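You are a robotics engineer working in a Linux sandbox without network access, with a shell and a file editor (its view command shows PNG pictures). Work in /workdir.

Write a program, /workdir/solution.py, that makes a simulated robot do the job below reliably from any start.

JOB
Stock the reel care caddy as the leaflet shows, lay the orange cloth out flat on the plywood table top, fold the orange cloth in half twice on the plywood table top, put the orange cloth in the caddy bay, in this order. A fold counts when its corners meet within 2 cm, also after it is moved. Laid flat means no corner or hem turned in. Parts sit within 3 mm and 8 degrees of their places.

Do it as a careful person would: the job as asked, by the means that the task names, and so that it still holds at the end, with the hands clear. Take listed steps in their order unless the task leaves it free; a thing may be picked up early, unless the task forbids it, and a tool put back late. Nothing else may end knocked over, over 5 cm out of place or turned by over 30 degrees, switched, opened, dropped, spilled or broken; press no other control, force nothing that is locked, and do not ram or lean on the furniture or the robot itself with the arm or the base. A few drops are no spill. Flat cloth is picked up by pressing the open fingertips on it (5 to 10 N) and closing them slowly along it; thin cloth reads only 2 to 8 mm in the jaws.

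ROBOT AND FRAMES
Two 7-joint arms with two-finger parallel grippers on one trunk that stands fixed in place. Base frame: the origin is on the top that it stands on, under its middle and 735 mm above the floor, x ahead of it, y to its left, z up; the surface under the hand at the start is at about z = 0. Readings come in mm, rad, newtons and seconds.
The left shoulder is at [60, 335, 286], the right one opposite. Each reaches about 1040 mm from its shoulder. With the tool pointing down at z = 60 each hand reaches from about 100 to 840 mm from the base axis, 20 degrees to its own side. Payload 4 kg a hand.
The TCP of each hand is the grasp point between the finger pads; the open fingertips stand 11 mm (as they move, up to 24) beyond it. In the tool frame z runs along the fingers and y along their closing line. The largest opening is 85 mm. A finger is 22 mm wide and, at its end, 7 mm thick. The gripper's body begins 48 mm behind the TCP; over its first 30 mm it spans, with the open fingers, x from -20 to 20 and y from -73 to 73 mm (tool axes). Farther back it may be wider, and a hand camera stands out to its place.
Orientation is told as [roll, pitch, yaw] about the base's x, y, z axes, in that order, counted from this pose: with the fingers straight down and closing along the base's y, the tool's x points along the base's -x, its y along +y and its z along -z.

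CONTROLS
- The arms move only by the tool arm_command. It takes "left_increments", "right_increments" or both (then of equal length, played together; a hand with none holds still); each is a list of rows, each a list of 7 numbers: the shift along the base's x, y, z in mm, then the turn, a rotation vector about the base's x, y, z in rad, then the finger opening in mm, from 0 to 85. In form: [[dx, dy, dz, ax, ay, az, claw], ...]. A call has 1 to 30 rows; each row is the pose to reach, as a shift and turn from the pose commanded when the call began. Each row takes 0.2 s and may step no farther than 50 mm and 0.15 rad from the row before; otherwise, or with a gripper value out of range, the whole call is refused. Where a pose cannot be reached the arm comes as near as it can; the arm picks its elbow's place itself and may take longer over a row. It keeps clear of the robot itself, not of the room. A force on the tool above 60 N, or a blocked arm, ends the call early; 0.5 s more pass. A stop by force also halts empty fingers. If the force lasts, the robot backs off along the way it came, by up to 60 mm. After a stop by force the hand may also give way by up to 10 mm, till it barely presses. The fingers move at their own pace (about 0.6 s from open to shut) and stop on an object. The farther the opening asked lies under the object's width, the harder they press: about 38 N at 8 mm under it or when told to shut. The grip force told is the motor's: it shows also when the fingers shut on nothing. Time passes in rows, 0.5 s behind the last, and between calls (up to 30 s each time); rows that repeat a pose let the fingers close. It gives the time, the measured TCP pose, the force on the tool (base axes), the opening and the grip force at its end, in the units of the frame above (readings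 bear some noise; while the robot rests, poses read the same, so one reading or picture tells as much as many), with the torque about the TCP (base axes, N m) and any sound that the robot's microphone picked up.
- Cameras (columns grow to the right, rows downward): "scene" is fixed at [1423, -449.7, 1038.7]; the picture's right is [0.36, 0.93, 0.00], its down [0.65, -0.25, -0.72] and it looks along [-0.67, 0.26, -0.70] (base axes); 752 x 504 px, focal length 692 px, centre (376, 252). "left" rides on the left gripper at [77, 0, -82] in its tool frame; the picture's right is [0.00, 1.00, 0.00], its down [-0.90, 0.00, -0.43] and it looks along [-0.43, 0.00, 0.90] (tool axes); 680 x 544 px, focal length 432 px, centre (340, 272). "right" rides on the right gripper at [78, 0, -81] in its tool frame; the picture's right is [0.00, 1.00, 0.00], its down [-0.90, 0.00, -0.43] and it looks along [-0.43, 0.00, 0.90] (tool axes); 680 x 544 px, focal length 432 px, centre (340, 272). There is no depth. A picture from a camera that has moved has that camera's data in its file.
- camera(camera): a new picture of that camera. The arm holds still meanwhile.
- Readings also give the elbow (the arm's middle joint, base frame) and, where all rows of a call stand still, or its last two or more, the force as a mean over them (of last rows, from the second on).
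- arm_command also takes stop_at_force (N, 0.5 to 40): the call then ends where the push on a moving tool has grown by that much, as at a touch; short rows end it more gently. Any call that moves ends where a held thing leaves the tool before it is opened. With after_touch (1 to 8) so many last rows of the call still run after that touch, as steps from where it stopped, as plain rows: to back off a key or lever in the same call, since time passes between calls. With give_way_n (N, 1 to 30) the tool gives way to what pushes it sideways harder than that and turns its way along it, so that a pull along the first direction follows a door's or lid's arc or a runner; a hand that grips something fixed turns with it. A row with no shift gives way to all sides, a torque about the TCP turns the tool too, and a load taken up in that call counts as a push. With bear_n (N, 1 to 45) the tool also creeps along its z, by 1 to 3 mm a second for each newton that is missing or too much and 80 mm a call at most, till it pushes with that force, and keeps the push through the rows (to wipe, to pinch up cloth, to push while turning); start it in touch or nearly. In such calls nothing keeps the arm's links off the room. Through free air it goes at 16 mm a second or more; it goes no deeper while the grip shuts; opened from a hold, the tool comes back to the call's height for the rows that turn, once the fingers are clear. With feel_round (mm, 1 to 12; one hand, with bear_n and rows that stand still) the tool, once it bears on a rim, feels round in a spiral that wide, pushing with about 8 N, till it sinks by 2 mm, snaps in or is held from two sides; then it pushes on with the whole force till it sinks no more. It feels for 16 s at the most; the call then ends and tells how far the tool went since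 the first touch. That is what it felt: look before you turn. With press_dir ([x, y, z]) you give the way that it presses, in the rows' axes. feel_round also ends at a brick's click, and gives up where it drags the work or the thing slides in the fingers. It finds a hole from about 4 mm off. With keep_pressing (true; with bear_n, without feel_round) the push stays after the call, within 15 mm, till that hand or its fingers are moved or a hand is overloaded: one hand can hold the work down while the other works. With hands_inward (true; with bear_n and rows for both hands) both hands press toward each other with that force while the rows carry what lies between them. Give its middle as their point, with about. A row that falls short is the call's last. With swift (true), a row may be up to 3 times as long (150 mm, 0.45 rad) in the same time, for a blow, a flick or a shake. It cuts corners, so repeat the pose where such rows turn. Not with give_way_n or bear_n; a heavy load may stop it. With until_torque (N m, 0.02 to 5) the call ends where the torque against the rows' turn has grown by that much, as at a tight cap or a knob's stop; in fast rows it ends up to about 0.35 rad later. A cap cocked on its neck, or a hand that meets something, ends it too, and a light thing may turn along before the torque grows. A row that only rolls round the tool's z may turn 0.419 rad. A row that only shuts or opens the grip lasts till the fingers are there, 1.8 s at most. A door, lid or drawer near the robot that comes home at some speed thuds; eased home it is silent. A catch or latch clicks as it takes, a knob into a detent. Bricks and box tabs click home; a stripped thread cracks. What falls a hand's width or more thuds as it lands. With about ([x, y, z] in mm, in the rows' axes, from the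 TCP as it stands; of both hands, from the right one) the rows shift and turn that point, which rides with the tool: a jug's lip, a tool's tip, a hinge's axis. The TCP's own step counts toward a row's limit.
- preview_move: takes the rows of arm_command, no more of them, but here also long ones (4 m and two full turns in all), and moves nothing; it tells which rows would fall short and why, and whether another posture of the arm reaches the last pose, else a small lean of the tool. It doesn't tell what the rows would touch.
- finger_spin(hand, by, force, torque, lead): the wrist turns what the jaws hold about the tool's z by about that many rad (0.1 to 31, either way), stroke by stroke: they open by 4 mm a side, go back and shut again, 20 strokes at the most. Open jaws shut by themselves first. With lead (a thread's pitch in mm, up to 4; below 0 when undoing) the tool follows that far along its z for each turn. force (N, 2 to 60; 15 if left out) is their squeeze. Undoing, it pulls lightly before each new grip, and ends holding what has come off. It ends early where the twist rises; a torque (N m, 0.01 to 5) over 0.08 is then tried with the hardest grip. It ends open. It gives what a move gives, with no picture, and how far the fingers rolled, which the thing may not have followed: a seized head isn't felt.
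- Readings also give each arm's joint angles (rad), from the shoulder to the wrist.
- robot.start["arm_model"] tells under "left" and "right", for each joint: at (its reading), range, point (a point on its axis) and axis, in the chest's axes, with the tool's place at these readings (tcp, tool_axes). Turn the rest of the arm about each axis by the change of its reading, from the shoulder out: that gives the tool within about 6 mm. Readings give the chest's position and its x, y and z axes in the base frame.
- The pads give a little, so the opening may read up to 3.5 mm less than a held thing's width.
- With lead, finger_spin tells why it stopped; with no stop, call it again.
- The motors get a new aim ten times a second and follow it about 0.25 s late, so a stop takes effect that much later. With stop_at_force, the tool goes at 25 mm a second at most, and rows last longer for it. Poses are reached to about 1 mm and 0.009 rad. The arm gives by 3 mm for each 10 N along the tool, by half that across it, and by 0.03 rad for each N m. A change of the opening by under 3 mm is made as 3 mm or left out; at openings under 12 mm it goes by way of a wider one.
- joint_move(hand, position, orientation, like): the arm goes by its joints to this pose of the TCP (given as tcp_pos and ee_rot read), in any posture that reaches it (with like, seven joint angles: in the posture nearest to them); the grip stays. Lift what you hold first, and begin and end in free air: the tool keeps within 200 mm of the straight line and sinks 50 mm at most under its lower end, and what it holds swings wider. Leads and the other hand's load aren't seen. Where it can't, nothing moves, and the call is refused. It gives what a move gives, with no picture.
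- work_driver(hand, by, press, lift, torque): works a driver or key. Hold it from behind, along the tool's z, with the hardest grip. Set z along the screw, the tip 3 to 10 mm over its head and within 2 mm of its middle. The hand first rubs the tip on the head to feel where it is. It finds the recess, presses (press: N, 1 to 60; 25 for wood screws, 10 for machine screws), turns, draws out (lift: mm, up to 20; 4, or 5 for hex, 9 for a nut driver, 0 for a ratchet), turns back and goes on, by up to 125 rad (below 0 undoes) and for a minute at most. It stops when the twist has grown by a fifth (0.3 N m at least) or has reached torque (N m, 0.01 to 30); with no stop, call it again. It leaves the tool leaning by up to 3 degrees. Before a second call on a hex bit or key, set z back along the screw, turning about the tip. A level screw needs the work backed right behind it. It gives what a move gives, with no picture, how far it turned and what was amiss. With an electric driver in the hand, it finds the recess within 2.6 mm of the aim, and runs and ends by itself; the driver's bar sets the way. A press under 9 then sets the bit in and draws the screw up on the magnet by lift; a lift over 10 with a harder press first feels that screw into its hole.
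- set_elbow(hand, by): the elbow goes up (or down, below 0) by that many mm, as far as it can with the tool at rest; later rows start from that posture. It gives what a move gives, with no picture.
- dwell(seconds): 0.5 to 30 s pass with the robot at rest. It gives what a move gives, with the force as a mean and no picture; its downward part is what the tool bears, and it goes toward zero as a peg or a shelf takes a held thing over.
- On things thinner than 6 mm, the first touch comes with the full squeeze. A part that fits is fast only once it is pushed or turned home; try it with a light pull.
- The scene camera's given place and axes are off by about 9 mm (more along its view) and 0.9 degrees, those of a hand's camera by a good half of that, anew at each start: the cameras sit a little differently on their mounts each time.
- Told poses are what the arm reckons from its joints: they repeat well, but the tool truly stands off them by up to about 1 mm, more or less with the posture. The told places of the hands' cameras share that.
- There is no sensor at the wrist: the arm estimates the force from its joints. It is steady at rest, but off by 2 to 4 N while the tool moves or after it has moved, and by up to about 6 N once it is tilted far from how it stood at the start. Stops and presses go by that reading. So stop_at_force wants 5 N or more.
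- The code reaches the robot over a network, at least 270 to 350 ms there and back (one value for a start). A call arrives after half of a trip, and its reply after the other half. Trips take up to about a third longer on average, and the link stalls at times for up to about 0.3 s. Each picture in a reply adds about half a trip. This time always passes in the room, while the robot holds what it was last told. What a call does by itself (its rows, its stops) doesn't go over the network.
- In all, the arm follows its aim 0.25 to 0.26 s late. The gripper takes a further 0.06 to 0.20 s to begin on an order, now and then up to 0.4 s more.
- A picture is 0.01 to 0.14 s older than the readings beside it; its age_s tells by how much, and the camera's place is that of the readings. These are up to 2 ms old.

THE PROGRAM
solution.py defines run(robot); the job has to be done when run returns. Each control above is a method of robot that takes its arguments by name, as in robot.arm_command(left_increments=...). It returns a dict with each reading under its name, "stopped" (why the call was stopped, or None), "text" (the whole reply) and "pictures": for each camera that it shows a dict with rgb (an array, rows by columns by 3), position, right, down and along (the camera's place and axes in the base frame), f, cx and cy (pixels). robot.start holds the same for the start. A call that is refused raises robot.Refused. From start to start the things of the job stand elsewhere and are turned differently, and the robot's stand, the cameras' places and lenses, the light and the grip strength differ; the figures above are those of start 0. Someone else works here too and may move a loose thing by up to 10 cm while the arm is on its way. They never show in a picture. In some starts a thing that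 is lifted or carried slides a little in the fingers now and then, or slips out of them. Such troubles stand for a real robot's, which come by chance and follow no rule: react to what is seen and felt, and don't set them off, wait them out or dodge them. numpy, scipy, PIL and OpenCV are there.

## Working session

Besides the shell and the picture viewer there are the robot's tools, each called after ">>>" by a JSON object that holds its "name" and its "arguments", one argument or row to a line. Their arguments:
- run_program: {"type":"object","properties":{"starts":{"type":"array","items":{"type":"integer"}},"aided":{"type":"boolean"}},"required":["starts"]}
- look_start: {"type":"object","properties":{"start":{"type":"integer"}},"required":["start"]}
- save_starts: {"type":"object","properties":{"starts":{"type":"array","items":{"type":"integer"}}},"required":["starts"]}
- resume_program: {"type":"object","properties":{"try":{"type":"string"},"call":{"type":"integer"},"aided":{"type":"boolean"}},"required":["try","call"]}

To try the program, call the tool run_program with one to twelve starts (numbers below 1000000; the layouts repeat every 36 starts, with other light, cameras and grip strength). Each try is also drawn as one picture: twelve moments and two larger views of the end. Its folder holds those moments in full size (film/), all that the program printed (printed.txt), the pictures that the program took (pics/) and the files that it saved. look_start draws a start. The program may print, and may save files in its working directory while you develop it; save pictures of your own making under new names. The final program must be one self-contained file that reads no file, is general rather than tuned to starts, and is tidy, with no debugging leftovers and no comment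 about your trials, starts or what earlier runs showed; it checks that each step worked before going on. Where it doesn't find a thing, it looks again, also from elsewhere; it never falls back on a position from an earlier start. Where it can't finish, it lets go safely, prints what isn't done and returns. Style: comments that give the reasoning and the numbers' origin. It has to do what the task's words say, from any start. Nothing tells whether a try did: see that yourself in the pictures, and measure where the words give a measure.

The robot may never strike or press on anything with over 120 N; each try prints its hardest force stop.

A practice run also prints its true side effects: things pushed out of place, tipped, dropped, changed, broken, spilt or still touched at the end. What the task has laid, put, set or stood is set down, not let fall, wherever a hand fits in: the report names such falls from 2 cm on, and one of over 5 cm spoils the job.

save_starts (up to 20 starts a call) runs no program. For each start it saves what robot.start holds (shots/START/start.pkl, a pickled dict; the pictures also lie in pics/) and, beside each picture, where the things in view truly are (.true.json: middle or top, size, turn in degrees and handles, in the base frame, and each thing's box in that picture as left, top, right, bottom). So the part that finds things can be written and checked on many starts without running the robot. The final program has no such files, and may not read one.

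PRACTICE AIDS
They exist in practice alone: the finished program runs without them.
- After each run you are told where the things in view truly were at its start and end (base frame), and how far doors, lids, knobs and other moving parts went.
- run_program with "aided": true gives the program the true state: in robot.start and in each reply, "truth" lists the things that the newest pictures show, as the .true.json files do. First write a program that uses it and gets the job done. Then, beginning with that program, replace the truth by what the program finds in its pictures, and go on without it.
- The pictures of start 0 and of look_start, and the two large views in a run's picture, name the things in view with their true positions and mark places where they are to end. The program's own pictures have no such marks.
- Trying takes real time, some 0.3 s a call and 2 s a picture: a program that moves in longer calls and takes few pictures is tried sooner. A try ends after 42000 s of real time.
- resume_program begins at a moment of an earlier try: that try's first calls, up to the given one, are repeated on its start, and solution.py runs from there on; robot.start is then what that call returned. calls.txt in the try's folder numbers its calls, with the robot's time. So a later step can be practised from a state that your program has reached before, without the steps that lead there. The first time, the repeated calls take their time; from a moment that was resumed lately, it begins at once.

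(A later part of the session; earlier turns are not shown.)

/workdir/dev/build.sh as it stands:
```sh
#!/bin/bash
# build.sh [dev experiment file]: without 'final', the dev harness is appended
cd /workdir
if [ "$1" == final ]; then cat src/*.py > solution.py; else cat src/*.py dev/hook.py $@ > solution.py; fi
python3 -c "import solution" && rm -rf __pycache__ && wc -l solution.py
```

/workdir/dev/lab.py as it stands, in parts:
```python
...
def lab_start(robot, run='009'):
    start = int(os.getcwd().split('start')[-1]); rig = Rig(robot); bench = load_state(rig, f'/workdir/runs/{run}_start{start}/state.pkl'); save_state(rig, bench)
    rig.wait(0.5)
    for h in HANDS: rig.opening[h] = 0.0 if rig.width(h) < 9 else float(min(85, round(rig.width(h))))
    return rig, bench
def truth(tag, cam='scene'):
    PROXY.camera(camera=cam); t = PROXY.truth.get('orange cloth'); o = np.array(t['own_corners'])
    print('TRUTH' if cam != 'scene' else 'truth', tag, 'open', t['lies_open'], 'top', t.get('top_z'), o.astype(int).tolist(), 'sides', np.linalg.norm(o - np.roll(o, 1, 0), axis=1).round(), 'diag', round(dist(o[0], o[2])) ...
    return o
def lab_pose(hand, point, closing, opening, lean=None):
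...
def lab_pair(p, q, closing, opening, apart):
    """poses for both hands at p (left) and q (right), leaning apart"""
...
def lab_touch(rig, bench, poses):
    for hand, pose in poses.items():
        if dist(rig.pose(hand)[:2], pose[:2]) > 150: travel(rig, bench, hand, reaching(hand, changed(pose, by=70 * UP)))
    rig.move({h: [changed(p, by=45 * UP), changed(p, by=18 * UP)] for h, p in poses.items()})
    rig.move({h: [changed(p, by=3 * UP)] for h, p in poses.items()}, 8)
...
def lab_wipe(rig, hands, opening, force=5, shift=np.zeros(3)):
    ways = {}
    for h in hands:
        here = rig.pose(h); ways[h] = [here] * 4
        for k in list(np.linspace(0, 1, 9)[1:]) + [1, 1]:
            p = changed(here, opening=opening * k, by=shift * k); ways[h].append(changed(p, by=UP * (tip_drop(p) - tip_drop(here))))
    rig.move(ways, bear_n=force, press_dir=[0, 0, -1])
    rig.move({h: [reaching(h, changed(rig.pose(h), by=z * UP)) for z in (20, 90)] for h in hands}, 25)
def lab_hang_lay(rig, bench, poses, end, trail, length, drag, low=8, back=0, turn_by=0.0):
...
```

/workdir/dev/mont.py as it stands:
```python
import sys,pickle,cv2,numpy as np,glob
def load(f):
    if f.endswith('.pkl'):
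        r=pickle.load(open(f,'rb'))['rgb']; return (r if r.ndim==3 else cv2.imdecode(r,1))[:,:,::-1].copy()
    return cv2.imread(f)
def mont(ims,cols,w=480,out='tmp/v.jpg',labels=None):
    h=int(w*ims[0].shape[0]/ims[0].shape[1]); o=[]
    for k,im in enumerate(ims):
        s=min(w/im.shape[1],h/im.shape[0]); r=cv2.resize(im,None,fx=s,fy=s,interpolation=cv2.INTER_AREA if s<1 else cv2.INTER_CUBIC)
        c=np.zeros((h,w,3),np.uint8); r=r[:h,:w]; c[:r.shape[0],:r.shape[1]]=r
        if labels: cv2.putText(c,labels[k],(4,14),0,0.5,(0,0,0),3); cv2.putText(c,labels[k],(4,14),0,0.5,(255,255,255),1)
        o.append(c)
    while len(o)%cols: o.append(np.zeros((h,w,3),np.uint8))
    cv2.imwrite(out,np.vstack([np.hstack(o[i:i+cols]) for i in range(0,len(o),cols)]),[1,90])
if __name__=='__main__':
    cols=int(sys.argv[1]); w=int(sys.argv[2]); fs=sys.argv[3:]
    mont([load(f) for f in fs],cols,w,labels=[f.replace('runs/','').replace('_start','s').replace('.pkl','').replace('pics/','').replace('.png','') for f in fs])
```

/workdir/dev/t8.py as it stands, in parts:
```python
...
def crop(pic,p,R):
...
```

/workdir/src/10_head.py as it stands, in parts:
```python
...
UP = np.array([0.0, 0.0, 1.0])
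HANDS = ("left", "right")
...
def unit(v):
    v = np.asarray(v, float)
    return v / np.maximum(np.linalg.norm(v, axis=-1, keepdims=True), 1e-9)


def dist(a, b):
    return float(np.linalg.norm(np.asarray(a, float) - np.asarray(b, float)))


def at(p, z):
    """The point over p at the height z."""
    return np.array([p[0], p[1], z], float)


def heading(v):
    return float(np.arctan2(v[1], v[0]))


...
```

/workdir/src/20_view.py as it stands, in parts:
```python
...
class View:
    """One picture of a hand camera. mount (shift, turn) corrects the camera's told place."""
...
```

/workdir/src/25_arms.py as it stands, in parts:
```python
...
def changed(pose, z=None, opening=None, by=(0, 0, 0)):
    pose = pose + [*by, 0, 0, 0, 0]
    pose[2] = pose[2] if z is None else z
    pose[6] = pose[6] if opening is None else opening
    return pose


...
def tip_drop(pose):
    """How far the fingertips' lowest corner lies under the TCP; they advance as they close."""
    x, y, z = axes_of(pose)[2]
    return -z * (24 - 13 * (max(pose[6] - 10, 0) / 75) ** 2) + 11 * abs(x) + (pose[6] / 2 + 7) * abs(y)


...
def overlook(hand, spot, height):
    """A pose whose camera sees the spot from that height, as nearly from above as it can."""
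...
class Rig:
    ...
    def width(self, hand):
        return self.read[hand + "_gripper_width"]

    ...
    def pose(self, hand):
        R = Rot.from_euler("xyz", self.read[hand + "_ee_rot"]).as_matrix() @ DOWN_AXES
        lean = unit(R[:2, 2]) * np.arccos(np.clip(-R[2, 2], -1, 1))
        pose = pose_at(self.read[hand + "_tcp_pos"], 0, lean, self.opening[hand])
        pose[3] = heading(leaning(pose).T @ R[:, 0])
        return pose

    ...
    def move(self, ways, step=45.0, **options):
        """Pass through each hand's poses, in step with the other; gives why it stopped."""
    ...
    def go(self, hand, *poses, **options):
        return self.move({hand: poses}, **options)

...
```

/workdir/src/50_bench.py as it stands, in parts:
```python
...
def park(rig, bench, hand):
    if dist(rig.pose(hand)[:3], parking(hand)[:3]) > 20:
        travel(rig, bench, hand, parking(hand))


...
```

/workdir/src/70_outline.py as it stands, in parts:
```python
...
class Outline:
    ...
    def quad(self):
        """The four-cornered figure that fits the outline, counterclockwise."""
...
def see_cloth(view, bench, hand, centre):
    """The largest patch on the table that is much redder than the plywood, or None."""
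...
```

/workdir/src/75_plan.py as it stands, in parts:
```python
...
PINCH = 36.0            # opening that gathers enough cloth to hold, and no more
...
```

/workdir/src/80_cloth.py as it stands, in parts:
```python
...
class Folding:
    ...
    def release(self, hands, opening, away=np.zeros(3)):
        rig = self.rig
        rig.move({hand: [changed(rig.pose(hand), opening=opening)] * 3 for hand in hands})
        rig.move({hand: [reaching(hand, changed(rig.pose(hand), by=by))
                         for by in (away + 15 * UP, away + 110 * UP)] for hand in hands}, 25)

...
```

```bash
cd /workdir; for r in 013 014 015 016 017; do echo == $r; sed -n '/^def dev_run/,$p' runs/${r}_start24/solution.py | tail -22 | cut -c1-260; done; cat dev/crop.py dev/lg.sh; sed -n 1,45p dev/hook.py | cut -c1-240
```

```text
== 013
def dev_run(robot):
    rig, bench = lab_start(robot); h = 'right'
    o = truth('begin'); A, B = (o[0] + o[3]) / 2, (o[1] + o[2]) / 2; a = unit(at(B - A, 0)); n = np.cross(UP, a); A = at(A, 0)
    def test(tag, p, closing, opening, force, shift=np.zeros(3), steps=6):
        lab_pinch(rig, bench, h, lab_pose(h, p, closing, opening), force, shift, steps)
        PROXY.camera(camera=h)
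        rig.go(h, changed(rig.pose(h), by=25 * UP)); truth(tag + ' lifted'); print('w', rig.width(h)); rig.go(h, changed(rig.pose(h), by=-25 * UP))
        lab_unpinch(rig, h, opening, -shift); truth(tag + ' after')
    test('mid85', A + a * 155 + n * 75, heading(a), 85, 7, steps=8)
    test('open60', A + a * 155 + n * 25, heading(a), 60, 10)
    test('edge short', A + a * 302 + n * 75, heading(a), 50, 7, -a * 25)
    test('edge corner', A + unit(a + n) * 12, heading(a + n), 56, 7, unit(a + n) * 28)
    travel(rig, bench, h, overlook(h, A + a * 155 + n * 75, 450)); truth('end', h)
== 014
def dev_run(robot):
    rig, bench = lab_start(robot); h = 'right'
    o = truth('begin'); A, B = (o[0] + o[3]) / 2, (o[1] + o[2]) / 2; a = unit(at(B - A, 0)); n = np.cross(UP, a); A = at(A, 0)
    mid = (A + B) / 2 + n * 72 - a * 3
    lab_pinch(rig, bench, h, lab_pose(h, mid, heading(a), 56), 8)
    lab_lay(rig, bench, h, (620, -240), a, 140)
    o, ol = lab_look(rig, bench, h, (690, -230), 'fold2')
    K = at(o.mean(0), 0); d = unit(at(ol.centre, 0) - K)
    lab_pinch(rig, bench, h, lab_pose(h, K + d * 28, heading(d), 76), 8, d * 20)
    lab_lay(rig, bench, h, (770, -200), d, 180)
    lab_look(rig, bench, h, np.array([770, -200, 0]) + d * 90, 'moved')
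== 015
def dev_run(robot):
    rig, bench = lab_start(robot); h = 'right'
    o = truth('begin'); A, B = (o[0] + o[3]) / 2, (o[1] + o[2]) / 2; a = unit(at(B - A, 0)); n = np.cross(UP, a); A = at(A, 0)
    mid = (A + B) / 2 - a * 3
    park(rig, bench, 'right')
    poses = lab_pair(mid + n * 131, mid + n * 20, heading(a), 56, 0.3); print(poses, gap_between(poses))
    for h in HANDS: lab_pinch(rig, bench, h, poses[h], 8)
    lab_lay2(rig, bench, (730, -130), -a * 0 + toward(-0.9 + 0) * 0 + a * -1, 140, poses=poses) if False else lab_lay2(rig, bench, (600, -230), a, 140, poses=poses)
    park(rig, bench, 'left')
    o, ol = lab_look(rig, bench, 'right', (670, -220), 'fold2')
    q = ol.quad(); print('NOTE', q.round(), ol.lies_as(155, 155)); e = sorted(q, key=lambda p: p @ a)[:2]; e.sort(key=lambda p: -p @ n)
    n = unit(e[0] - e[1]); a = np.cross(n, UP)
    park(rig, bench, 'right')
    poses = lab_pair(e[0] - n * 20 + a * 24, e[1] + n * 20 + a * 24, heading(a), 64, 0.3)
    for h in HANDS: lab_pinch(rig, bench, h, poses[h], 8)
    lab_lay2(rig, bench, (610, -200), a, 130, poses=poses)
    park(rig, bench, 'left')
    lab_look(rig, bench, 'right', (680, -190), 'moved')
== 016
def dev_run(robot):
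    rig, bench = lab_start(robot); h = 'right'
    o = truth('begin'); A, B = (o[0] + o[3]) / 2, (o[1] + o[2]) / 2; a = unit(at(B - A, 0)); n = np.cross(UP, a); A = at(A, 0)
    mid = (A + B) / 2 - a * 1
    park(rig, bench, 'right')
    poses = lab_pair(mid + n * 131, mid + n * 20, heading(a), 56, 0.3)
    lab_pinch2(rig, bench, poses)
    lab_hang_lay(rig, bench, poses, (570, -240), a, 140, 90).release(HANDS, 30, -12 * a)
    park(rig, bench, 'left')
    o, ol = lab_look(rig, bench, 'right', (650, -230), 'fold2')
    lab_slide(rig, bench, {h: lab_pose(h, ol.centre, heading(a), 85, np.zeros(3))}, np.array([0, 60, 0]) * 0 + a * 40 - n * 50, 0.0)
    o, ol = lab_look(rig, bench, 'right', ol.centre + a * 40 - n * 50, 'slid')
    K = at(o.mean(0), 0); d = unit(at(ol.centre, 0) - K)
    poses = {h: lab_pose(h, K + d * 50, heading(d), 60)}; lab_pinch2(rig, bench, poses)
    lab_hang_lay(rig, bench, poses, (790, -200), d, 150, 40, 22, 18); lab_wipe(rig, [h], 80)
    lab_look(rig, bench, h, np.array([790, -200, 0]) + d * 60, 'moved')
== 017
def dev_run(robot):
    rig, bench = lab_start(robot); h = 'right'; X, Y = np.eye(3)[:2]
    o = truth('begin'); A, B = (o[0] + o[3]) / 2, (o[1] + o[2]) / 2; a = unit(at(B - A, 0)); n = np.cross(UP, a); A = at(A, 0)
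    mid = at((A + B) / 2 + n * 72, 0); pose = lab_pose(h, mid, heading(a), 85, np.zeros(3)); print(pose)
    lab_touch(rig, bench, {h: pose}); here = rig.pose(h); t = -np.pi / 2 - heading(a)
    rig.go(h, *[here] * 4, changed(here, by=(150, -25, 0)), changed(here, by=at(np.array([690, -275, 0]) - mid, 0)) + [0, 0, 0, t, 0, 0, 0], step=14, bear_n=4, press_dir=[0, 0, -1])
    rig.go(h, changed(rig.pose(h), by=60 * UP))
    o, ol = lab_look(rig, bench, h, (690, -275), 'slid')
    A, B = at((o[0] + o[3]) / 2, 0), at((o[1] + o[2]) / 2, 0); d = unit(A - B); s = np.cross(d, UP)
    S = B + s * FROM_K; S = S + d * (-397 - 8 - S[1]); g = (S - B) @ d; print('NOTE depth', g)
    lab_take_faces(rig, bench, h, S, d, heading(s))
    lab_flip(rig, h, S, A + s * FROM_K - d * g, heading(s), d * 1.1, -d * 0.55)
    o, ol = lab_look(rig, bench, h, A + s * 75 - d * 75, 'fold2')
"""crop.py cols w files... : scene pictures cropped round the cloth's box, others whole"""
import sys; sys.path.insert(0,'/workdir/dev')
from mont import *
def get(f):
    im=load(f)
    if f.endswith('.pkl'):
        p=pickle.load(open(f,'rb'))
        if p['cam']=='scene' and p['truth']:
            t=[t for t in p['truth'] if t['name']=='orange cloth']
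            if t and 'box' in t[0]:
                l,u,r,b=t[0]['box']; cx,cy=(l+r)//2,(u+b)//2; h=max(r-l,int((b-u)*1.25))//2+30
                x0=int(np.clip(cx-h,0,752-2*h)); y0=int(np.clip(cy-h*0.8,0,504-1.6*h)); im=im[y0:y0+int(1.6*h),x0:x0+2*h]
    return im
if __name__=='__main__':
    cols=int(sys.argv[1]); w=int(sys.argv[2]); fs=sys.argv[3:]
    mont([get(f) for f in fs],cols,w,labels=[f.replace('runs/','').replace('_start','s').replace('.pkl','') for f in fs])
#!/bin/bash
# lg.sh run_dir : compact log
sed 's/q3,5,6,7 \[[^]]*\] ez[0-9]*//g; s/, .press_dir.: \[0, 0, -1\]//' /workdir/runs/$1/log.txt | cut -c1-${2:-200}


# ======================= dev harness
import sys, os, time, pickle, traceback
np.set_printoptions(precision=2, suppress=True, linewidth=200)
class _Proxy:
    def __init__(s, robot):
        s.r, s.start, s.Refused, s.n, s.np, s.t0 = robot, robot.start, robot.Refused, 0, 0, time.time(); s.truth = {}
        s.keep(robot.start)
    def keep(s, rep):
        for t in rep.get('truth') or []: s.truth[t['name']] = t
    def __getattr__(s, name):
        f = getattr(s.r, name)
        def call(**kw):
            s.n += 1
            try: rep = f(**kw)
            except s.Refused as e:
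                print('  #REFUSED', name, e); s.n -= 1; raise
            s.keep(rep)
            if name == 'camera':
                cam = kw['camera']; s.last = rep['pictures'][cam]; pic = dict(s.last); s.np += 1
                pic['truth'] = rep.get('truth'); pic['cam'] = cam; pic['read'] = {k: v for k, v in rep.items() if k not in ('pictures', 'truth')}
                pic['rgb'] = cv2.imencode('.jpg', np.ascontiguousarray(pic['rgb']), [1, 97, cv2.IMWRITE_JPEG_SAMPLING_FACTOR, 0x111111])[1]
                pickle.dump(pic, open('c%03d.pkl' % s.n, 'wb')); print('  #%d picture %s' % (s.n, cam))
            elif name != 'preview_move':
                hands = [h for h in HANDS if h + '_increments' in kw or kw.get('hand') == h] or []
                opts = {k: v for k, v in kw.items() if 'increments' not in k and k not in ('hand', 'position', 'orientation', 'like')}
                o = '  #%d %.0fs/%.0fr %s %s' % (s.n, rep.get('clock', 0), time.time() - s.t0, name if name != 'arm_command' else '', opts or '')
                for h in hands:
                    o += ' | %s %s F%s w%.1f g%.0f q3,5,6,7 %s ez%d' % (h[0], np.round(rep[h + '_tcp_pos'], 1), np.round(rep[h + '_force']).astype(int), rep[h + '_gripper_width'], rep[h + '_grip_force'], np.round(np.array(rep[h + '_joint an
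                if rep.get('stopped'): o += ' STOP: ' + rep['stopped'][:110]
                for l in rep.get('text', '').split('\n'):
                    if any(w in l.lower() for w in ('sound', 'heard', 'thud', 'short', 'felt', 'note')): o += ' TXT: ' + l[:160]
                print(o)
            return rep
        return call
_run = run
def run(robot):
    global PROXY
    out = sys.stdout; sys.stdout = open('log.txt', 'w', buffering=1); PROXY = _Proxy(robot)
    try: (dev_run if 'dev_run' in globals() else _run)(PROXY)
    except Exception:
        traceback.print_exc(file=sys.stdout); print(traceback.format_exc()[-300:], file=out)
    sys.stdout = out
def save_state(rig, bench, name='state.pkl'):
```

```bash
cd /workdir; cat >> dev/lab.py <<'EOF'
def variant(options):
    """next of the queued variants"""
    f = '/workdir/tmp/variant.txt'; k = int(open(f).read()); open(f, 'w').write(str(k + 1)); print('NOTE variant', options[k % len(options)]); return options[k % len(options)]
def gaps(o, tag=''):
    print('NOTE gaps', tag, {f'{i}{j}': int(dist(o[i], o[j])) for i in range(4) for j in range(i + 1, 4)})
def lab_pinch2(rig, bench, poses, force=8, n=10):
    lab_touch(rig, bench, poses); ways = {}
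    for h, p in poses.items():
        here = rig.pose(h); ways[h] = [here] * 7
        for k in list(np.linspace(1, 0, n + 1)[1:]) + [0, 0]:
            q = changed(here, opening=p[6] * k); ways[h].append(changed(q, by=UP * (tip_drop(q) - tip_drop(here))))
    rig.move(ways, bear_n=force, press_dir=[0, 0, -1])
    w = [rig.width(h) for h in poses]; f = [rig.force(h)[2] for h in poses]; rig.move({h: [changed(rig.pose(h), by=10 * UP)] for h in poses}); print('PINCH', w, [rig.width(h) for h in poses], f)
EOF
cat > dev/x3.py <<'EOF'
def dev_run(robot):
    rig, bench = lab_start(robot); h = 'right'
    opening, force = variant([(85, 8), (85, 18), (64, 18)])
    o = truth('begin'); A, B = (o[0] + o[3]) / 2, (o[1] + o[2]) / 2; a = unit(at(B - A, 0)); n = np.cross(UP, a); A = at(A, 0)
    mid = (A + B) / 2 - a * 1
    park(rig, bench, 'right')
    poses = lab_pair(mid + n * 131, mid + n * 20, heading(a), opening, 0.3)
    lab_pinch2(rig, bench, poses, force); truth('pinched', 'right')
    poses = {h: changed(rig.pose(h), by=-10 * UP) for h in HANDS}
    lab_hang_lay(rig, bench, poses, (570, -240), a, 130, 90, low=14).release(HANDS, 40, -12 * a)
    gaps(truth('released'))
    rig.move({'left': [changed(rig.pose('left'), by=(0, 150, 150))], 'right': [overlook('right', (640, -230), 380)]})
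    gaps(truth('fold2', 'right'))
EOF
echo 0 > tmp/variant.txt; dev/build.sh dev/lab.py dev/x3.py
cat > dev/res.sh <<'EOF'
#!/bin/bash
# res.sh nruns [cols w first]: summary and montage of the newest runs
cd /workdir; files=""
for d in $(ls runs | tail -${1:-1}); do echo "== $d"; dev/lg.sh $d | grep -E "truth|TRUTH|PINCH|^w|STOP|Error|spread|TXT|File|NOTE" | sed 's/ sides.*//' ; files="$files $(ls runs/$d/c*.pkl | tail -n +${4:-2})"; done
python3 dev/crop.py ${2:-5} ${3:-330} $files
EOF
```

```text
1942 solution.py
```

>>> {"name": "resume_program", "arguments": {
  "try": "010_start24",
  "call": 90,
  "aided": true
}}

```text
start 24: the program ran to its end; ended at 279 s after 20 calls; force stops 0; side effects: none; picture: runs/021_start24/film.png
truly, at the start (base frame, mm): grease jar middle [465.0, -77.0, 32.0], turned 42.0 degrees; polish jar middle [325.0, -77.0, 36.0], turned -42.0 degrees; cleaner bottle middle [395.0, -80.0, 52.0], turned 0.0 degrees; reel oil bottle middle [490.0, 8.0, 49.0], turned 57.0 degrees; swab tube middle [363.0, 6.0, 49.0], turned -19.0 degrees; wax stick middle [300.0, 3.0, 40.0], turned -57.0 degrees; graphite tube middle [427.0, 10.0, 46.0], turned 19.0 degrees; orange cloth middle [845.0, 69.0, 23.0], its own corners [[796.0, -14.0, 8.0], [857.0, 46.0, 1.0], [923.0, 28.0, 1.0], [770.0, 147.0, 1.0]], 23% lying open; plywood table top top [395.0, -2.0, 0.0], turned 0.0 degrees; caddy bay top [395.0, -28.0, 8.0], turned 0.0 degrees; caddy leaflet middle [401.0, 266.0, 133.0], turned 0.0 degrees; reel care caddy middle [395.0, -2.0, 14.0], turned 0.0 degrees
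truly, at the end (base frame, mm): grease jar middle [465.0, -77.0, 32.0], turned 42.0 degrees; polish jar middle [325.0, -77.0, 36.0], turned -42.0 degrees; cleaner bottle middle [395.0, -80.0, 52.0], turned 0.0 degrees; reel oil bottle middle [490.0, 8.0, 49.0], turned 57.0 degrees; swab tube middle [363.0, 6.0, 49.0], turned -19.0 degrees; wax stick middle [300.0, 3.0, 40.0], turned -57.0 degrees; graphite tube middle [427.0, 10.0, 46.0], turned 19.0 degrees; orange cloth middle [609.0, -239.0, 6.0], its own corners [[685.0, -304.0, 1.0], [687.0, -314.0, 5.0], [692.0, -311.0, 2.0], [689.0, -291.0, 2.0]], 26% lying open; plywood table top top [395.0, -2.0, 0.0], turned 0.0 degrees; caddy bay top [395.0, -28.0, 8.0], turned 0.0 degrees; reel care caddy middle [395.0, -2.0, 14.0], turned 0.0 degrees; caddy leaflet middle [401.0, 266.0, 133.0], turned 0.0 degrees
```

>>> {"name": "resume_program", "arguments": {
  "try": "010_start24",
  "call": 90,
  "aided": true
}}

```text
start 24: the program ran to its end; ended at 284 s after 20 calls; force stops 0; side effects: none; picture: runs/022_start24/film.png
truly, at the start (base frame, mm): grease jar middle [465.0, -77.0, 32.0], turned 42.0 degrees; polish jar middle [325.0, -77.0, 36.0], turned -42.0 degrees; cleaner bottle middle [395.0, -80.0, 52.0], turned 0.0 degrees; reel oil bottle middle [490.0, 8.0, 49.0], turned 57.0 degrees; swab tube middle [363.0, 6.0, 49.0], turned -19.0 degrees; wax stick middle [300.0, 3.0, 40.0], turned -57.0 degrees; graphite tube middle [427.0, 10.0, 46.0], turned 19.0 degrees; orange cloth middle [845.0, 69.0, 23.0], its own corners [[796.0, -14.0, 8.0], [857.0, 46.0, 1.0], [923.0, 28.0, 1.0], [770.0, 147.0, 1.0]], 23% lying open; plywood table top top [395.0, -2.0, 0.0],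 turned 0.0 degrees; caddy bay top [395.0, -28.0, 8.0], turned 0.0 degrees; caddy leaflet middle [401.0, 266.0, 133.0], turned 0.0 degrees; reel care caddy middle [395.0, -2.0, 14.0], turned 0.0 degrees
truly, at the end (base frame, mm): grease jar middle [465.0, -77.0, 32.0], turned 42.0 degrees; polish jar middle [325.0, -77.0, 36.0], turned -42.0 degrees; cleaner bottle middle [395.0, -80.0, 52.0], turned 0.0 degrees; reel oil bottle middle [490.0, 8.0, 49.0], turned 57.0 degrees; swab tube middle [363.0, 6.0, 49.0], turned -19.0 degrees; wax stick middle [300.0, 3.0, 40.0], turned -57.0 degrees; graphite tube middle [427.0, 10.0, 46.0], turned 19.0 degrees; orange cloth middle [612.0, -238.0, 11.0], its own corners [[677.0, -310.0, 1.0], [685.0, -318.0, 2.0], [696.0, -308.0, 1.0], [666.0, -297.0, 3.0]], 26% lying open; plywood table top top [395.0, -2.0, 0.0], turned 0.0 degrees; caddy bay top [395.0, -28.0, 8.0], turned 0.0 degrees; reel care caddy middle [395.0, -2.0, 14.0], turned 0.0 degrees; caddy leaflet middle [401.0, 266.0, 133.0], turned 0.0 degrees
```

>>> {"name": "resume_program", "arguments": {
  "try": "010_start24",
  "call": 90,
  "aided": true
}}

```text
start 24: the program ran to its end; ended at 279 s after 20 calls; force stops 0; side effects: none; picture: runs/023_start24/film.png
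truly, at the start (base frame, mm): grease jar middle [465.0, -77.0, 32.0], turned 42.0 degrees; polish jar middle [325.0, -77.0, 36.0], turned -42.0 degrees; cleaner bottle middle [395.0, -80.0, 52.0], turned 0.0 degrees; reel oil bottle middle [490.0, 8.0, 49.0], turned 57.0 degrees; swab tube middle [363.0, 6.0, 49.0], turned -19.0 degrees; wax stick middle [300.0, 3.0, 40.0], turned -57.0 degrees; graphite tube middle [427.0, 10.0, 46.0], turned 19.0 degrees; orange cloth middle [845.0, 69.0, 23.0], its own corners [[796.0, -14.0, 8.0], [857.0, 46.0, 1.0], [923.0, 28.0, 1.0], [770.0, 147.0, 1.0]], 23% lying open; plywood table top top [395.0, -2.0, 0.0], turned 0.0 degrees; caddy bay top [395.0, -28.0, 8.0], turned 0.0 degrees; caddy leaflet middle [401.0, 266.0, 133.0], turned 0.0 degrees; reel care caddy middle [395.0, -2.0, 14.0], turned 0.0 degrees
truly, at the end (base frame, mm): grease jar middle [465.0, -77.0, 32.0], turned 42.0 degrees; polish jar middle [325.0, -77.0, 36.0], turned -42.0 degrees; cleaner bottle middle [395.0, -80.0, 52.0], turned 0.0 degrees; reel oil bottle middle [490.0, 8.0, 49.0], turned 57.0 degrees; swab tube middle [363.0, 6.0, 49.0], turned -19.0 degrees; wax stick middle [300.0, 3.0, 40.0], turned -57.0 degrees; graphite tube middle [427.0, 10.0, 46.0], turned 19.0 degrees; orange cloth middle [614.0, -233.0, 6.0], its own corners [[683.0, -306.0, 1.0], [702.0, -302.0, 2.0], [703.0, -288.0, 2.0], [700.0, -282.0, 1.0]], 26% lying open; plywood table top top [395.0, -2.0, 0.0], turned 0.0 degrees; caddy bay top [395.0, -28.0, 8.0], turned 0.0 degrees; reel care caddy middle [395.0, -2.0, 14.0], turned 0.0 degrees; caddy leaflet middle [401.0, 266.0, 133.0], turned 0.0 degrees
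```

```bash
cd /workdir; dev/res.sh 3
```

```text
== 021_start24
NOTE variant (85, 8)
truth begin open 0.5 top 25.0 [[324, -340, 2], [630, -298, 3], [641, -291, 1], [330, -328, 1]]
PINCH [7.6, 7.3] [3.9, 4.5] [np.float64(7.9), np.float64(8.8)]
TRUTH pinched open 0.37 top 44.0 [[369, -341, 3], [580, -318, 3], [590, -316, 2], [368, -330, 2]]
truth hang open 0.08 top 186.0 [[787, -281, 29], [825, -286, 42], [825, -284, 31], [812, -268, 24]]
w [3.6, 3.9]
TRUTH laid open 0.21 top 48.0 [[685, -304, 1], [686, -314, 4], [691, -311, 2], [689, -291, 2]]
truth released open 0.26 top 36.0 [[685, -304, 1], [687, -314, 5], [692, -311, 2], [689, -291, 2]]
NOTE gaps  {'01': 10, '02': 9, '03': 13, '12': 6, '13': 23, '23': 20}
TRUTH fold2 open 0.26 top 36.0 [[685, -304, 1], [687, -314, 5], [692, -311, 2], [689, -291, 2]]
NOTE gaps  {'01': 10, '02': 9, '03': 13, '12': 6, '13': 23, '23': 20}
== 022_start24
NOTE variant (85, 18)
truth begin open 0.5 top 25.0 [[324, -340, 2], [630, -298, 3], [641, -291, 1], [330, -328, 1]]
PINCH [8.7, 8.4] [3.6, 6.7] [np.float64(17.6), np.float64(19.3)]
TRUTH pinched open 0.37 top 36.0 [[367, -337, 3], [579, -321, 3], [591, -318, 2], [369, -326, 2]]
truth hang open 0.11 top 179.0 [[792, -283, 30], [831, -279, 42], [840, -261, 30], [795, -273, 36]]
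w [3.6, 4.5]
TRUTH laid open 0.22 top 46.0 [[674, -311, 1], [680, -320, 2], [691, -310, 1], [664, -298, 2]]
truth released open 0.26 top 36.0 [[677, -310, 1], [685, -318, 2], [696, -308, 1], [666, -297, 3]]
NOTE gaps  {'01': 11, '02': 19, '03': 17, '12': 14, '13': 28, '23': 32}
TRUTH fold2 open 0.26 top 36.0 [[677, -310, 1], [685, -318, 2], [696, -308, 1], [666, -297, 3]]
NOTE gaps  {'01': 11, '02': 19, '03': 17, '12': 14, '13': 28, '23': 32}
== 023_start24
NOTE variant (64, 18)
truth begin open 0.5 top 25.0 [[324, -340, 2], [630, -298, 3], [641, -291, 1], [330, -328, 1]]
PINCH [6.4, 6.7] [5.9, 5.6] [np.float64(18.4), np.float64(17.7)]
TRUTH pinched open 0.4 top 35.0 [[357, -338, 3], [593, -312, 3], [605, -305, 1], [361, -328, 1]]
truth hang open 0.08 top 180.0 [[795, -282, 28], [819, -273, 31], [819, -257, 15], [807, -258, 16]]
w [5.9, 3.6]
TRUTH laid open 0.22 top 45.0 [[682, -306, 1], [701, -302, 2], [703, -289, 2], [699, -282, 1]]
truth released open 0.26 top 31.0 [[683, -306, 1], [702, -302, 2], [703, -288, 2], [700, -282, 1]]
NOTE gaps  {'01': 19, '02': 26, '03': 29, '12': 14, '13': 20, '23': 6}
TRUTH fold2 open 0.26 top 31.0 [[683, -306, 1], [702, -302, 2], [703, -288, 2], [700, -282, 1]]
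NOTE gaps  {'01': 19, '02': 26, '03': 29, '12': 14, '13': 20, '23': 6}
```

View /workdir/tmp/v.jpg

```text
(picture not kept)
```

```bash
cd /workdir; tail -4 runs/021_start24/calls.txt | cut -c1-200; grep -hE "TRUTH (look|fold1)" runs/010_start{0,2,3,4,5,6,7,24,15,1}/log.txt | awk '$4>0.85 || $2=="fold1"' | cut -c1-200
```

```text
107 273.2 s arm_command
108 273.5 s camera
109 278.1 s arm_command
110 278.4 s camera
TRUTH look3 open 0.95 top 14.0 [[583, -201, 1], [886, -222, 2], [906, 91, 1], [598, 95, 1]] sides [296. 304. 314. 308.] diag 435 428
TRUTH fold1 open 0.49 top 22.0 [[528, -196, 1], [524, -196, 4], [211, -195, 1], [215, -202, 1]] sides [313.   5. 313.   8.] diag 317 309
TRUTH look2 open 0.9 top 29.0 [[969, -157, 2], [723, 37, 7], [538, -214, 3], [784, -367, 6]] sides [280. 313. 312. 290.] diag 435 409
TRUTH look3 open 0.9 top 21.0 [[946, -42, 2], [659, 10, 1], [557, -224, 4], [849, -334, 1]] sides [308. 292. 255. 312.] diag 429 393
TRUTH look2 open 0.95 top 19.0 [[889, -248, 1], [904, 55, 19], [596, 79, 1], [612, -200, 1]] sides [281. 304. 309. 279.] diag 439 388
TRUTH look3 open 0.94 top 21.0 [[947, -77, 1], [690, 36, 19], [545, -236, 1], [819, -333, 1]] sides [286. 281. 309. 291.] diag 432 391
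TRUTH look4 open 0.98 top 13.0 [[910, 95, 1], [609, 98, 1], [597, -204, 12], [890, -199, 1]] sides [295. 301. 302. 293.] diag 433 409
TRUTH fold1 open 0.27 top 58.0 [[128, -231, 6], [112, -282, 2], [378, -401, 3], [359, -373, 1]] sides [271.  54. 291.  34.] diag 302 263
TRUTH look4 open 0.91 top 24.0 [[940, -18, 7], [656, 59, 1], [551, -217, 2], [840, -305, 24]] sides [304. 294. 295. 303.] diag 437 409
TRUTH fold1 open 0.52 top 24.0 [[420, -185, 1], [204, -132, 1], [152, -131, 4], [403, -250, 1]] sides [ 67. 222.  52. 278.] diag 273 231
TRUTH look2 open 0.93 top 23.0 [[504, -215, 11], [772, -345, 23], [913, -76, 4], [636, -12, 2]] sides [242. 298. 304. 284.] diag 432 360
TRUTH look2 open 0.95 top 25.0 [[820, -389, 2], [900, -106, 25], [615, 2, 4], [531, -284, 1]] sides [307. 295. 305. 298.] diag 441 410
TRUTH fold1 open 0.95 top 25.0 [[820, -389, 2], [900, -106, 25], [615, 2, 4], [531, -284, 1]] sides [307. 295. 305. 298.] diag 441 410
TRUTH look2 open 0.94 top 22.0 [[975, -172, 2], [748, 18, 22], [532, -192, 1], [774, -386, 1]] sides [294. 297. 302. 310.] diag 443 405
TRUTH fold1 open 0.5 top 26.0 [[528, -226, 2], [225, -202, 25], [190, -218, 5], [507, -208, 1]] sides [ 28. 305.  43. 317.] diag 338 283
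TRUTH look2 open 0.97 top 10.0 [[606, -179, 1], [904, -118, 1], [859, 187, 1], [557, 129, 1]] sides [312. 304. 308. 308.] diag 445 426
TRUTH fold1 open 0.5 top 25.0 [[324, -340, 2], [630, -298, 3], [641, -291, 1], [330, -328, 1]] sides [ 13. 309.  13. 313.] diag 321 302
TRUTH look3 open 0.94 top 17.0 [[477, -580, 6], [698, -390, 12], [519, -156, 12], [362, -380, 1]] sides [231. 292. 295. 274.] diag 426 336
TRUTH look2 open 0.96 top 16.0 [[458, -569, 8], [722, -398, 6], [544, -138, 1], [363, -340, 1]] sides [248. 315. 315. 271.] diag 440 364
TRUTH look3 open 0.87 top 20.0 [[547, -557, 8], [769, -340, 1], [516, -192, 6], [391, -332, 1]] sides [274. 311. 293. 188.] diag 366 378
```

```bash
cd /workdir; python3 dev/crop.py 2 800 runs/021_start24/c020.pkl runs/021_start24/c018.pkl
```

```text
(no output)
```

View /workdir/tmp/v.jpg

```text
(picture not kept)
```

```bash
cd /workdir; cat > dev/x3.py <<'EOF'
def dev_run(robot):
    rig, bench = lab_start(robot); h = 'right'
    kind = variant(['loop1', 'middle', 'loop2', 'centre'])
    o = truth('begin', h); ol = see_cloth(View(PROXY.last, rig.mount[h]), bench, h, (610, -240)); q = ol.quad(); print('NOTE quad', q.round().tolist())
    e = sorted(q, key=lambda p: p[0])[:2]; e.sort(key=lambda p: -p[1]); n = unit(e[0] - e[1]); a = np.cross(n, UP); mid = at((e[0] + e[1]) / 2, 0)
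    if kind == 'loop1': poses = {h: lab_pose(h, mid + a * 34, heading(a), 85, np.zeros(3))}
    if kind == 'middle': poses = {h: lab_pose(h, mid + a * 72, heading(a), 85, np.zeros(3))}
    if kind == 'loop2': poses = lab_pair(e[0] - n * 22 + a * 34, e[1] + n * 22 + a * 34, heading(a), 85, 0.3)
    if kind == 'centre': d = unit(a - n); poses = {h: lab_pose(h, e[0] + d * 40, heading(d), 85, np.zeros(3))}
    lab_pinch2(rig, bench, poses, 14 if kind == 'middle' else 8); truth('pinched', 'right')
    poses = {k: changed(rig.pose(k), by=-10 * UP) for k in poses}
    if kind == 'middle':
        rig.go(h, changed(poses[h], by=100 * UP), step=20); gaps(truth('hang'))
        rig.go(h, changed(poses[h], by=(30, 0, 100)), changed(poses[h], by=(30, 0, 3)), step=16); truth('laid', h); lab_wipe(rig, [h], 85, 6)
    elif kind == 'centre': lab_hang_lay(rig, bench, poses, (560, -180), d, 150, 50, low=10).release(poses, 70, -12 * d)
    else: lab_hang_lay(rig, bench, poses, (600, -240), a, 95, 70, low=10).release(poses, 60, -12 * a)
    gaps(truth('released'))
    rig.move({'left': [changed(rig.pose('left'), by=(0, 150, 150) if len(poses) > 1 else (0, 0, 0))], 'right': [overlook('right', (640, -230), 380)]})
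    truth('end', 'right')
EOF
echo 0 > tmp/variant.txt; dev/build.sh dev/lab.py dev/x3.py
```

```text
1948 solution.py
```

>>> {"name": "resume_program", "arguments": {
  "try": "021_start24",
  "call": 110,
  "aided": true
}}

```text
start 24: the program ran to its end; ended at 321 s after 18 calls; force stops 0; side effects: none; picture: runs/024_start24/film.png
truly, at the start (base frame, mm): grease jar middle [465.0, -77.0, 32.0], turned 42.0 degrees; polish jar middle [325.0, -77.0, 36.0], turned -42.0 degrees; cleaner bottle middle [395.0, -80.0, 52.0], turned 0.0 degrees; reel oil bottle middle [490.0, 8.0, 49.0], turned 57.0 degrees; swab tube middle [363.0, 6.0, 49.0], turned -19.0 degrees; wax stick middle [300.0, 3.0, 40.0], turned -57.0 degrees; graphite tube middle [427.0, 10.0, 46.0], turned 19.0 degrees; orange cloth middle [845.0, 69.0, 23.0], its own corners [[796.0, -14.0, 8.0], [857.0, 46.0, 1.0], [923.0, 28.0, 1.0], [770.0, 147.0, 1.0]], 23% lying open; plywood table top top [395.0, -2.0, 0.0], turned 0.0 degrees; caddy bay top [395.0, -28.0, 8.0], turned 0.0 degrees; caddy leaflet middle [401.0, 266.0, 133.0], turned 0.0 degrees; reel care caddy middle [395.0, -2.0, 14.0], turned 0.0 degrees
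truly, at the end (base frame, mm): grease jar middle [465.0, -77.0, 32.0], turned 42.0 degrees; polish jar middle [325.0, -77.0, 36.0], turned -42.0 degrees; cleaner bottle middle [395.0, -80.0, 52.0], turned 0.0 degrees; reel oil bottle middle [490.0, 8.0, 49.0], turned 57.0 degrees; swab tube middle [363.0, 6.0, 49.0], turned -19.0 degrees; wax stick middle [300.0, 3.0, 40.0], turned -57.0 degrees; graphite tube middle [427.0, 10.0, 46.0], turned 19.0 degrees; orange cloth middle [622.0, -234.0, 9.0], its own corners [[696.0, -303.0, 1.0], [685.0, -308.0, 7.0], [699.0, -306.0, 3.0], [697.0, -295.0, 3.0]], 23% lying open; plywood table top top [395.0, -2.0, 0.0], turned 0.0 degrees; caddy bay top [395.0, -28.0, 8.0], turned 0.0 degrees; reel care caddy middle [395.0, -2.0, 14.0], turned 0.0 degrees; caddy leaflet middle [401.0, 266.0, 133.0], turned 0.0 degrees
```

>>> {"name": "resume_program", "arguments": {
  "try": "021_start24",
  "call": 110,
  "aided": true
}}

```text
start 24: the program ran to its end; ended at 311 s after 16 calls; force stops 0; side effects: none; picture: runs/025_start24/film.png
truly, at the start (base frame, mm): grease jar middle [465.0, -77.0, 32.0], turned 42.0 degrees; polish jar middle [325.0, -77.0, 36.0], turned -42.0 degrees; cleaner bottle middle [395.0, -80.0, 52.0], turned 0.0 degrees; reel oil bottle middle [490.0, 8.0, 49.0], turned 57.0 degrees; swab tube middle [363.0, 6.0, 49.0], turned -19.0 degrees; wax stick middle [300.0, 3.0, 40.0], turned -57.0 degrees; graphite tube middle [427.0, 10.0, 46.0], turned 19.0 degrees; orange cloth middle [845.0, 69.0, 23.0], its own corners [[796.0, -14.0, 8.0], [857.0, 46.0, 1.0], [923.0, 28.0, 1.0], [770.0, 147.0, 1.0]], 23% lying open; plywood table top top [395.0, -2.0, 0.0],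 turned 0.0 degrees; caddy bay top [395.0, -28.0, 8.0], turned 0.0 degrees; caddy leaflet middle [401.0, 266.0, 133.0], turned 0.0 degrees; reel care caddy middle [395.0, -2.0, 14.0], turned 0.0 degrees
truly, at the end (base frame, mm): grease jar middle [465.0, -77.0, 32.0], turned 42.0 degrees; polish jar middle [325.0, -77.0, 36.0], turned -42.0 degrees; cleaner bottle middle [395.0, -80.0, 52.0], turned 0.0 degrees; reel oil bottle middle [490.0, 8.0, 49.0], turned 57.0 degrees; swab tube middle [363.0, 6.0, 49.0], turned -19.0 degrees; wax stick middle [300.0, 3.0, 40.0], turned -57.0 degrees; graphite tube middle [427.0, 10.0, 46.0], turned 19.0 degrees; orange cloth middle [646.0, -237.0, 11.0], its own corners [[673.0, -298.0, 1.0], [719.0, -311.0, 7.0], [703.0, -300.0, 1.0], [673.0, -273.0, 1.0]], 22% lying open; plywood table top top [395.0, -2.0, 0.0], turned 0.0 degrees; caddy bay top [395.0, -28.0, 8.0], turned 0.0 degrees; reel care caddy middle [395.0, -2.0, 14.0], turned 0.0 degrees; caddy leaflet middle [401.0, 266.0, 133.0], turned 0.0 degrees
```

>>> {"name": "resume_program", "arguments": {
  "try": "021_start24",
  "call": 110,
  "aided": true
}}

```text
start 24: the program ran to its end; ended at 320 s after 19 calls; force stops 0; side effects: none; picture: runs/026_start24/film.png
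truly, at the start (base frame, mm): grease jar middle [465.0, -77.0, 32.0], turned 42.0 degrees; polish jar middle [325.0, -77.0, 36.0], turned -42.0 degrees; cleaner bottle middle [395.0, -80.0, 52.0], turned 0.0 degrees; reel oil bottle middle [490.0, 8.0, 49.0], turned 57.0 degrees; swab tube middle [363.0, 6.0, 49.0], turned -19.0 degrees; wax stick middle [300.0, 3.0, 40.0], turned -57.0 degrees; graphite tube middle [427.0, 10.0, 46.0], turned 19.0 degrees; orange cloth middle [845.0, 69.0, 23.0], its own corners [[796.0, -14.0, 8.0], [857.0, 46.0, 1.0], [923.0, 28.0, 1.0], [770.0, 147.0, 1.0]], 23% lying open; plywood table top top [395.0, -2.0, 0.0], turned 0.0 degrees; caddy bay top [395.0, -28.0, 8.0], turned 0.0 degrees; caddy leaflet middle [401.0, 266.0, 133.0], turned 0.0 degrees; reel care caddy middle [395.0, -2.0, 14.0], turned 0.0 degrees
truly, at the end (base frame, mm): grease jar middle [465.0, -77.0, 32.0], turned 42.0 degrees; polish jar middle [325.0, -77.0, 36.0], turned -42.0 degrees; cleaner bottle middle [395.0, -80.0, 52.0], turned 0.0 degrees; reel oil bottle middle [490.0, 8.0, 49.0], turned 57.0 degrees; swab tube middle [363.0, 6.0, 49.0], turned -19.0 degrees; wax stick middle [300.0, 3.0, 40.0], turned -57.0 degrees; graphite tube middle [427.0, 10.0, 46.0], turned 19.0 degrees; orange cloth middle [653.0, -220.0, 13.0], its own corners [[722.0, -236.0, 1.0], [759.0, -228.0, 3.0], [757.0, -229.0, 1.0], [744.0, -245.0, 1.0]], 22% lying open; plywood table top top [395.0, -2.0, 0.0], turned 0.0 degrees; caddy bay top [395.0, -28.0, 8.0], turned 0.0 degrees; reel care caddy middle [395.0, -2.0, 14.0], turned 0.0 degrees; caddy leaflet middle [401.0, 266.0, 133.0], turned 0.0 degrees
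```

>>> {"name": "resume_program", "arguments": {
  "try": "021_start24",
  "call": 110,
  "aided": true
}}

```text
start 24: the program ran to its end; ended at 320 s after 18 calls; force stops 0; side effects: none; picture: runs/027_start24/film.png
truly, at the start (base frame, mm): grease jar middle [465.0, -77.0, 32.0], turned 42.0 degrees; polish jar middle [325.0, -77.0, 36.0], turned -42.0 degrees; cleaner bottle middle [395.0, -80.0, 52.0], turned 0.0 degrees; reel oil bottle middle [490.0, 8.0, 49.0], turned 57.0 degrees; swab tube middle [363.0, 6.0, 49.0], turned -19.0 degrees; wax stick middle [300.0, 3.0, 40.0], turned -57.0 degrees; graphite tube middle [427.0, 10.0, 46.0], turned 19.0 degrees; orange cloth middle [845.0, 69.0, 23.0], its own corners [[796.0, -14.0, 8.0], [857.0, 46.0, 1.0], [923.0, 28.0, 1.0], [770.0, 147.0, 1.0]], 23% lying open; plywood table top top [395.0, -2.0, 0.0], turned 0.0 degrees; caddy bay top [395.0, -28.0, 8.0], turned 0.0 degrees; caddy leaflet middle [401.0, 266.0, 133.0], turned 0.0 degrees; reel care caddy middle [395.0, -2.0, 14.0], turned 0.0 degrees
truly, at the end (base frame, mm): grease jar middle [465.0, -77.0, 32.0], turned 42.0 degrees; polish jar middle [325.0, -77.0, 36.0], turned -42.0 degrees; cleaner bottle middle [395.0, -80.0, 52.0], turned 0.0 degrees; reel oil bottle middle [490.0, 8.0, 49.0], turned 57.0 degrees; swab tube middle [363.0, 6.0, 49.0], turned -19.0 degrees; wax stick middle [300.0, 3.0, 40.0], turned -57.0 degrees; graphite tube middle [427.0, 10.0, 46.0], turned 19.0 degrees; orange cloth middle [589.0, -204.0, 6.0], its own corners [[665.0, -287.0, 1.0], [651.0, -278.0, 7.0], [674.0, -262.0, 4.0], [673.0, -252.0, 1.0]], 26% lying open; plywood table top top [395.0, -2.0, 0.0],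 turned 0.0 degrees; caddy bay top [395.0, -28.0, 8.0], turned 0.0 degrees; reel care caddy middle [395.0, -2.0, 14.0], turned 0.0 degrees; caddy leaflet middle [401.0, 266.0, 133.0], turned 0.0 degrees
```

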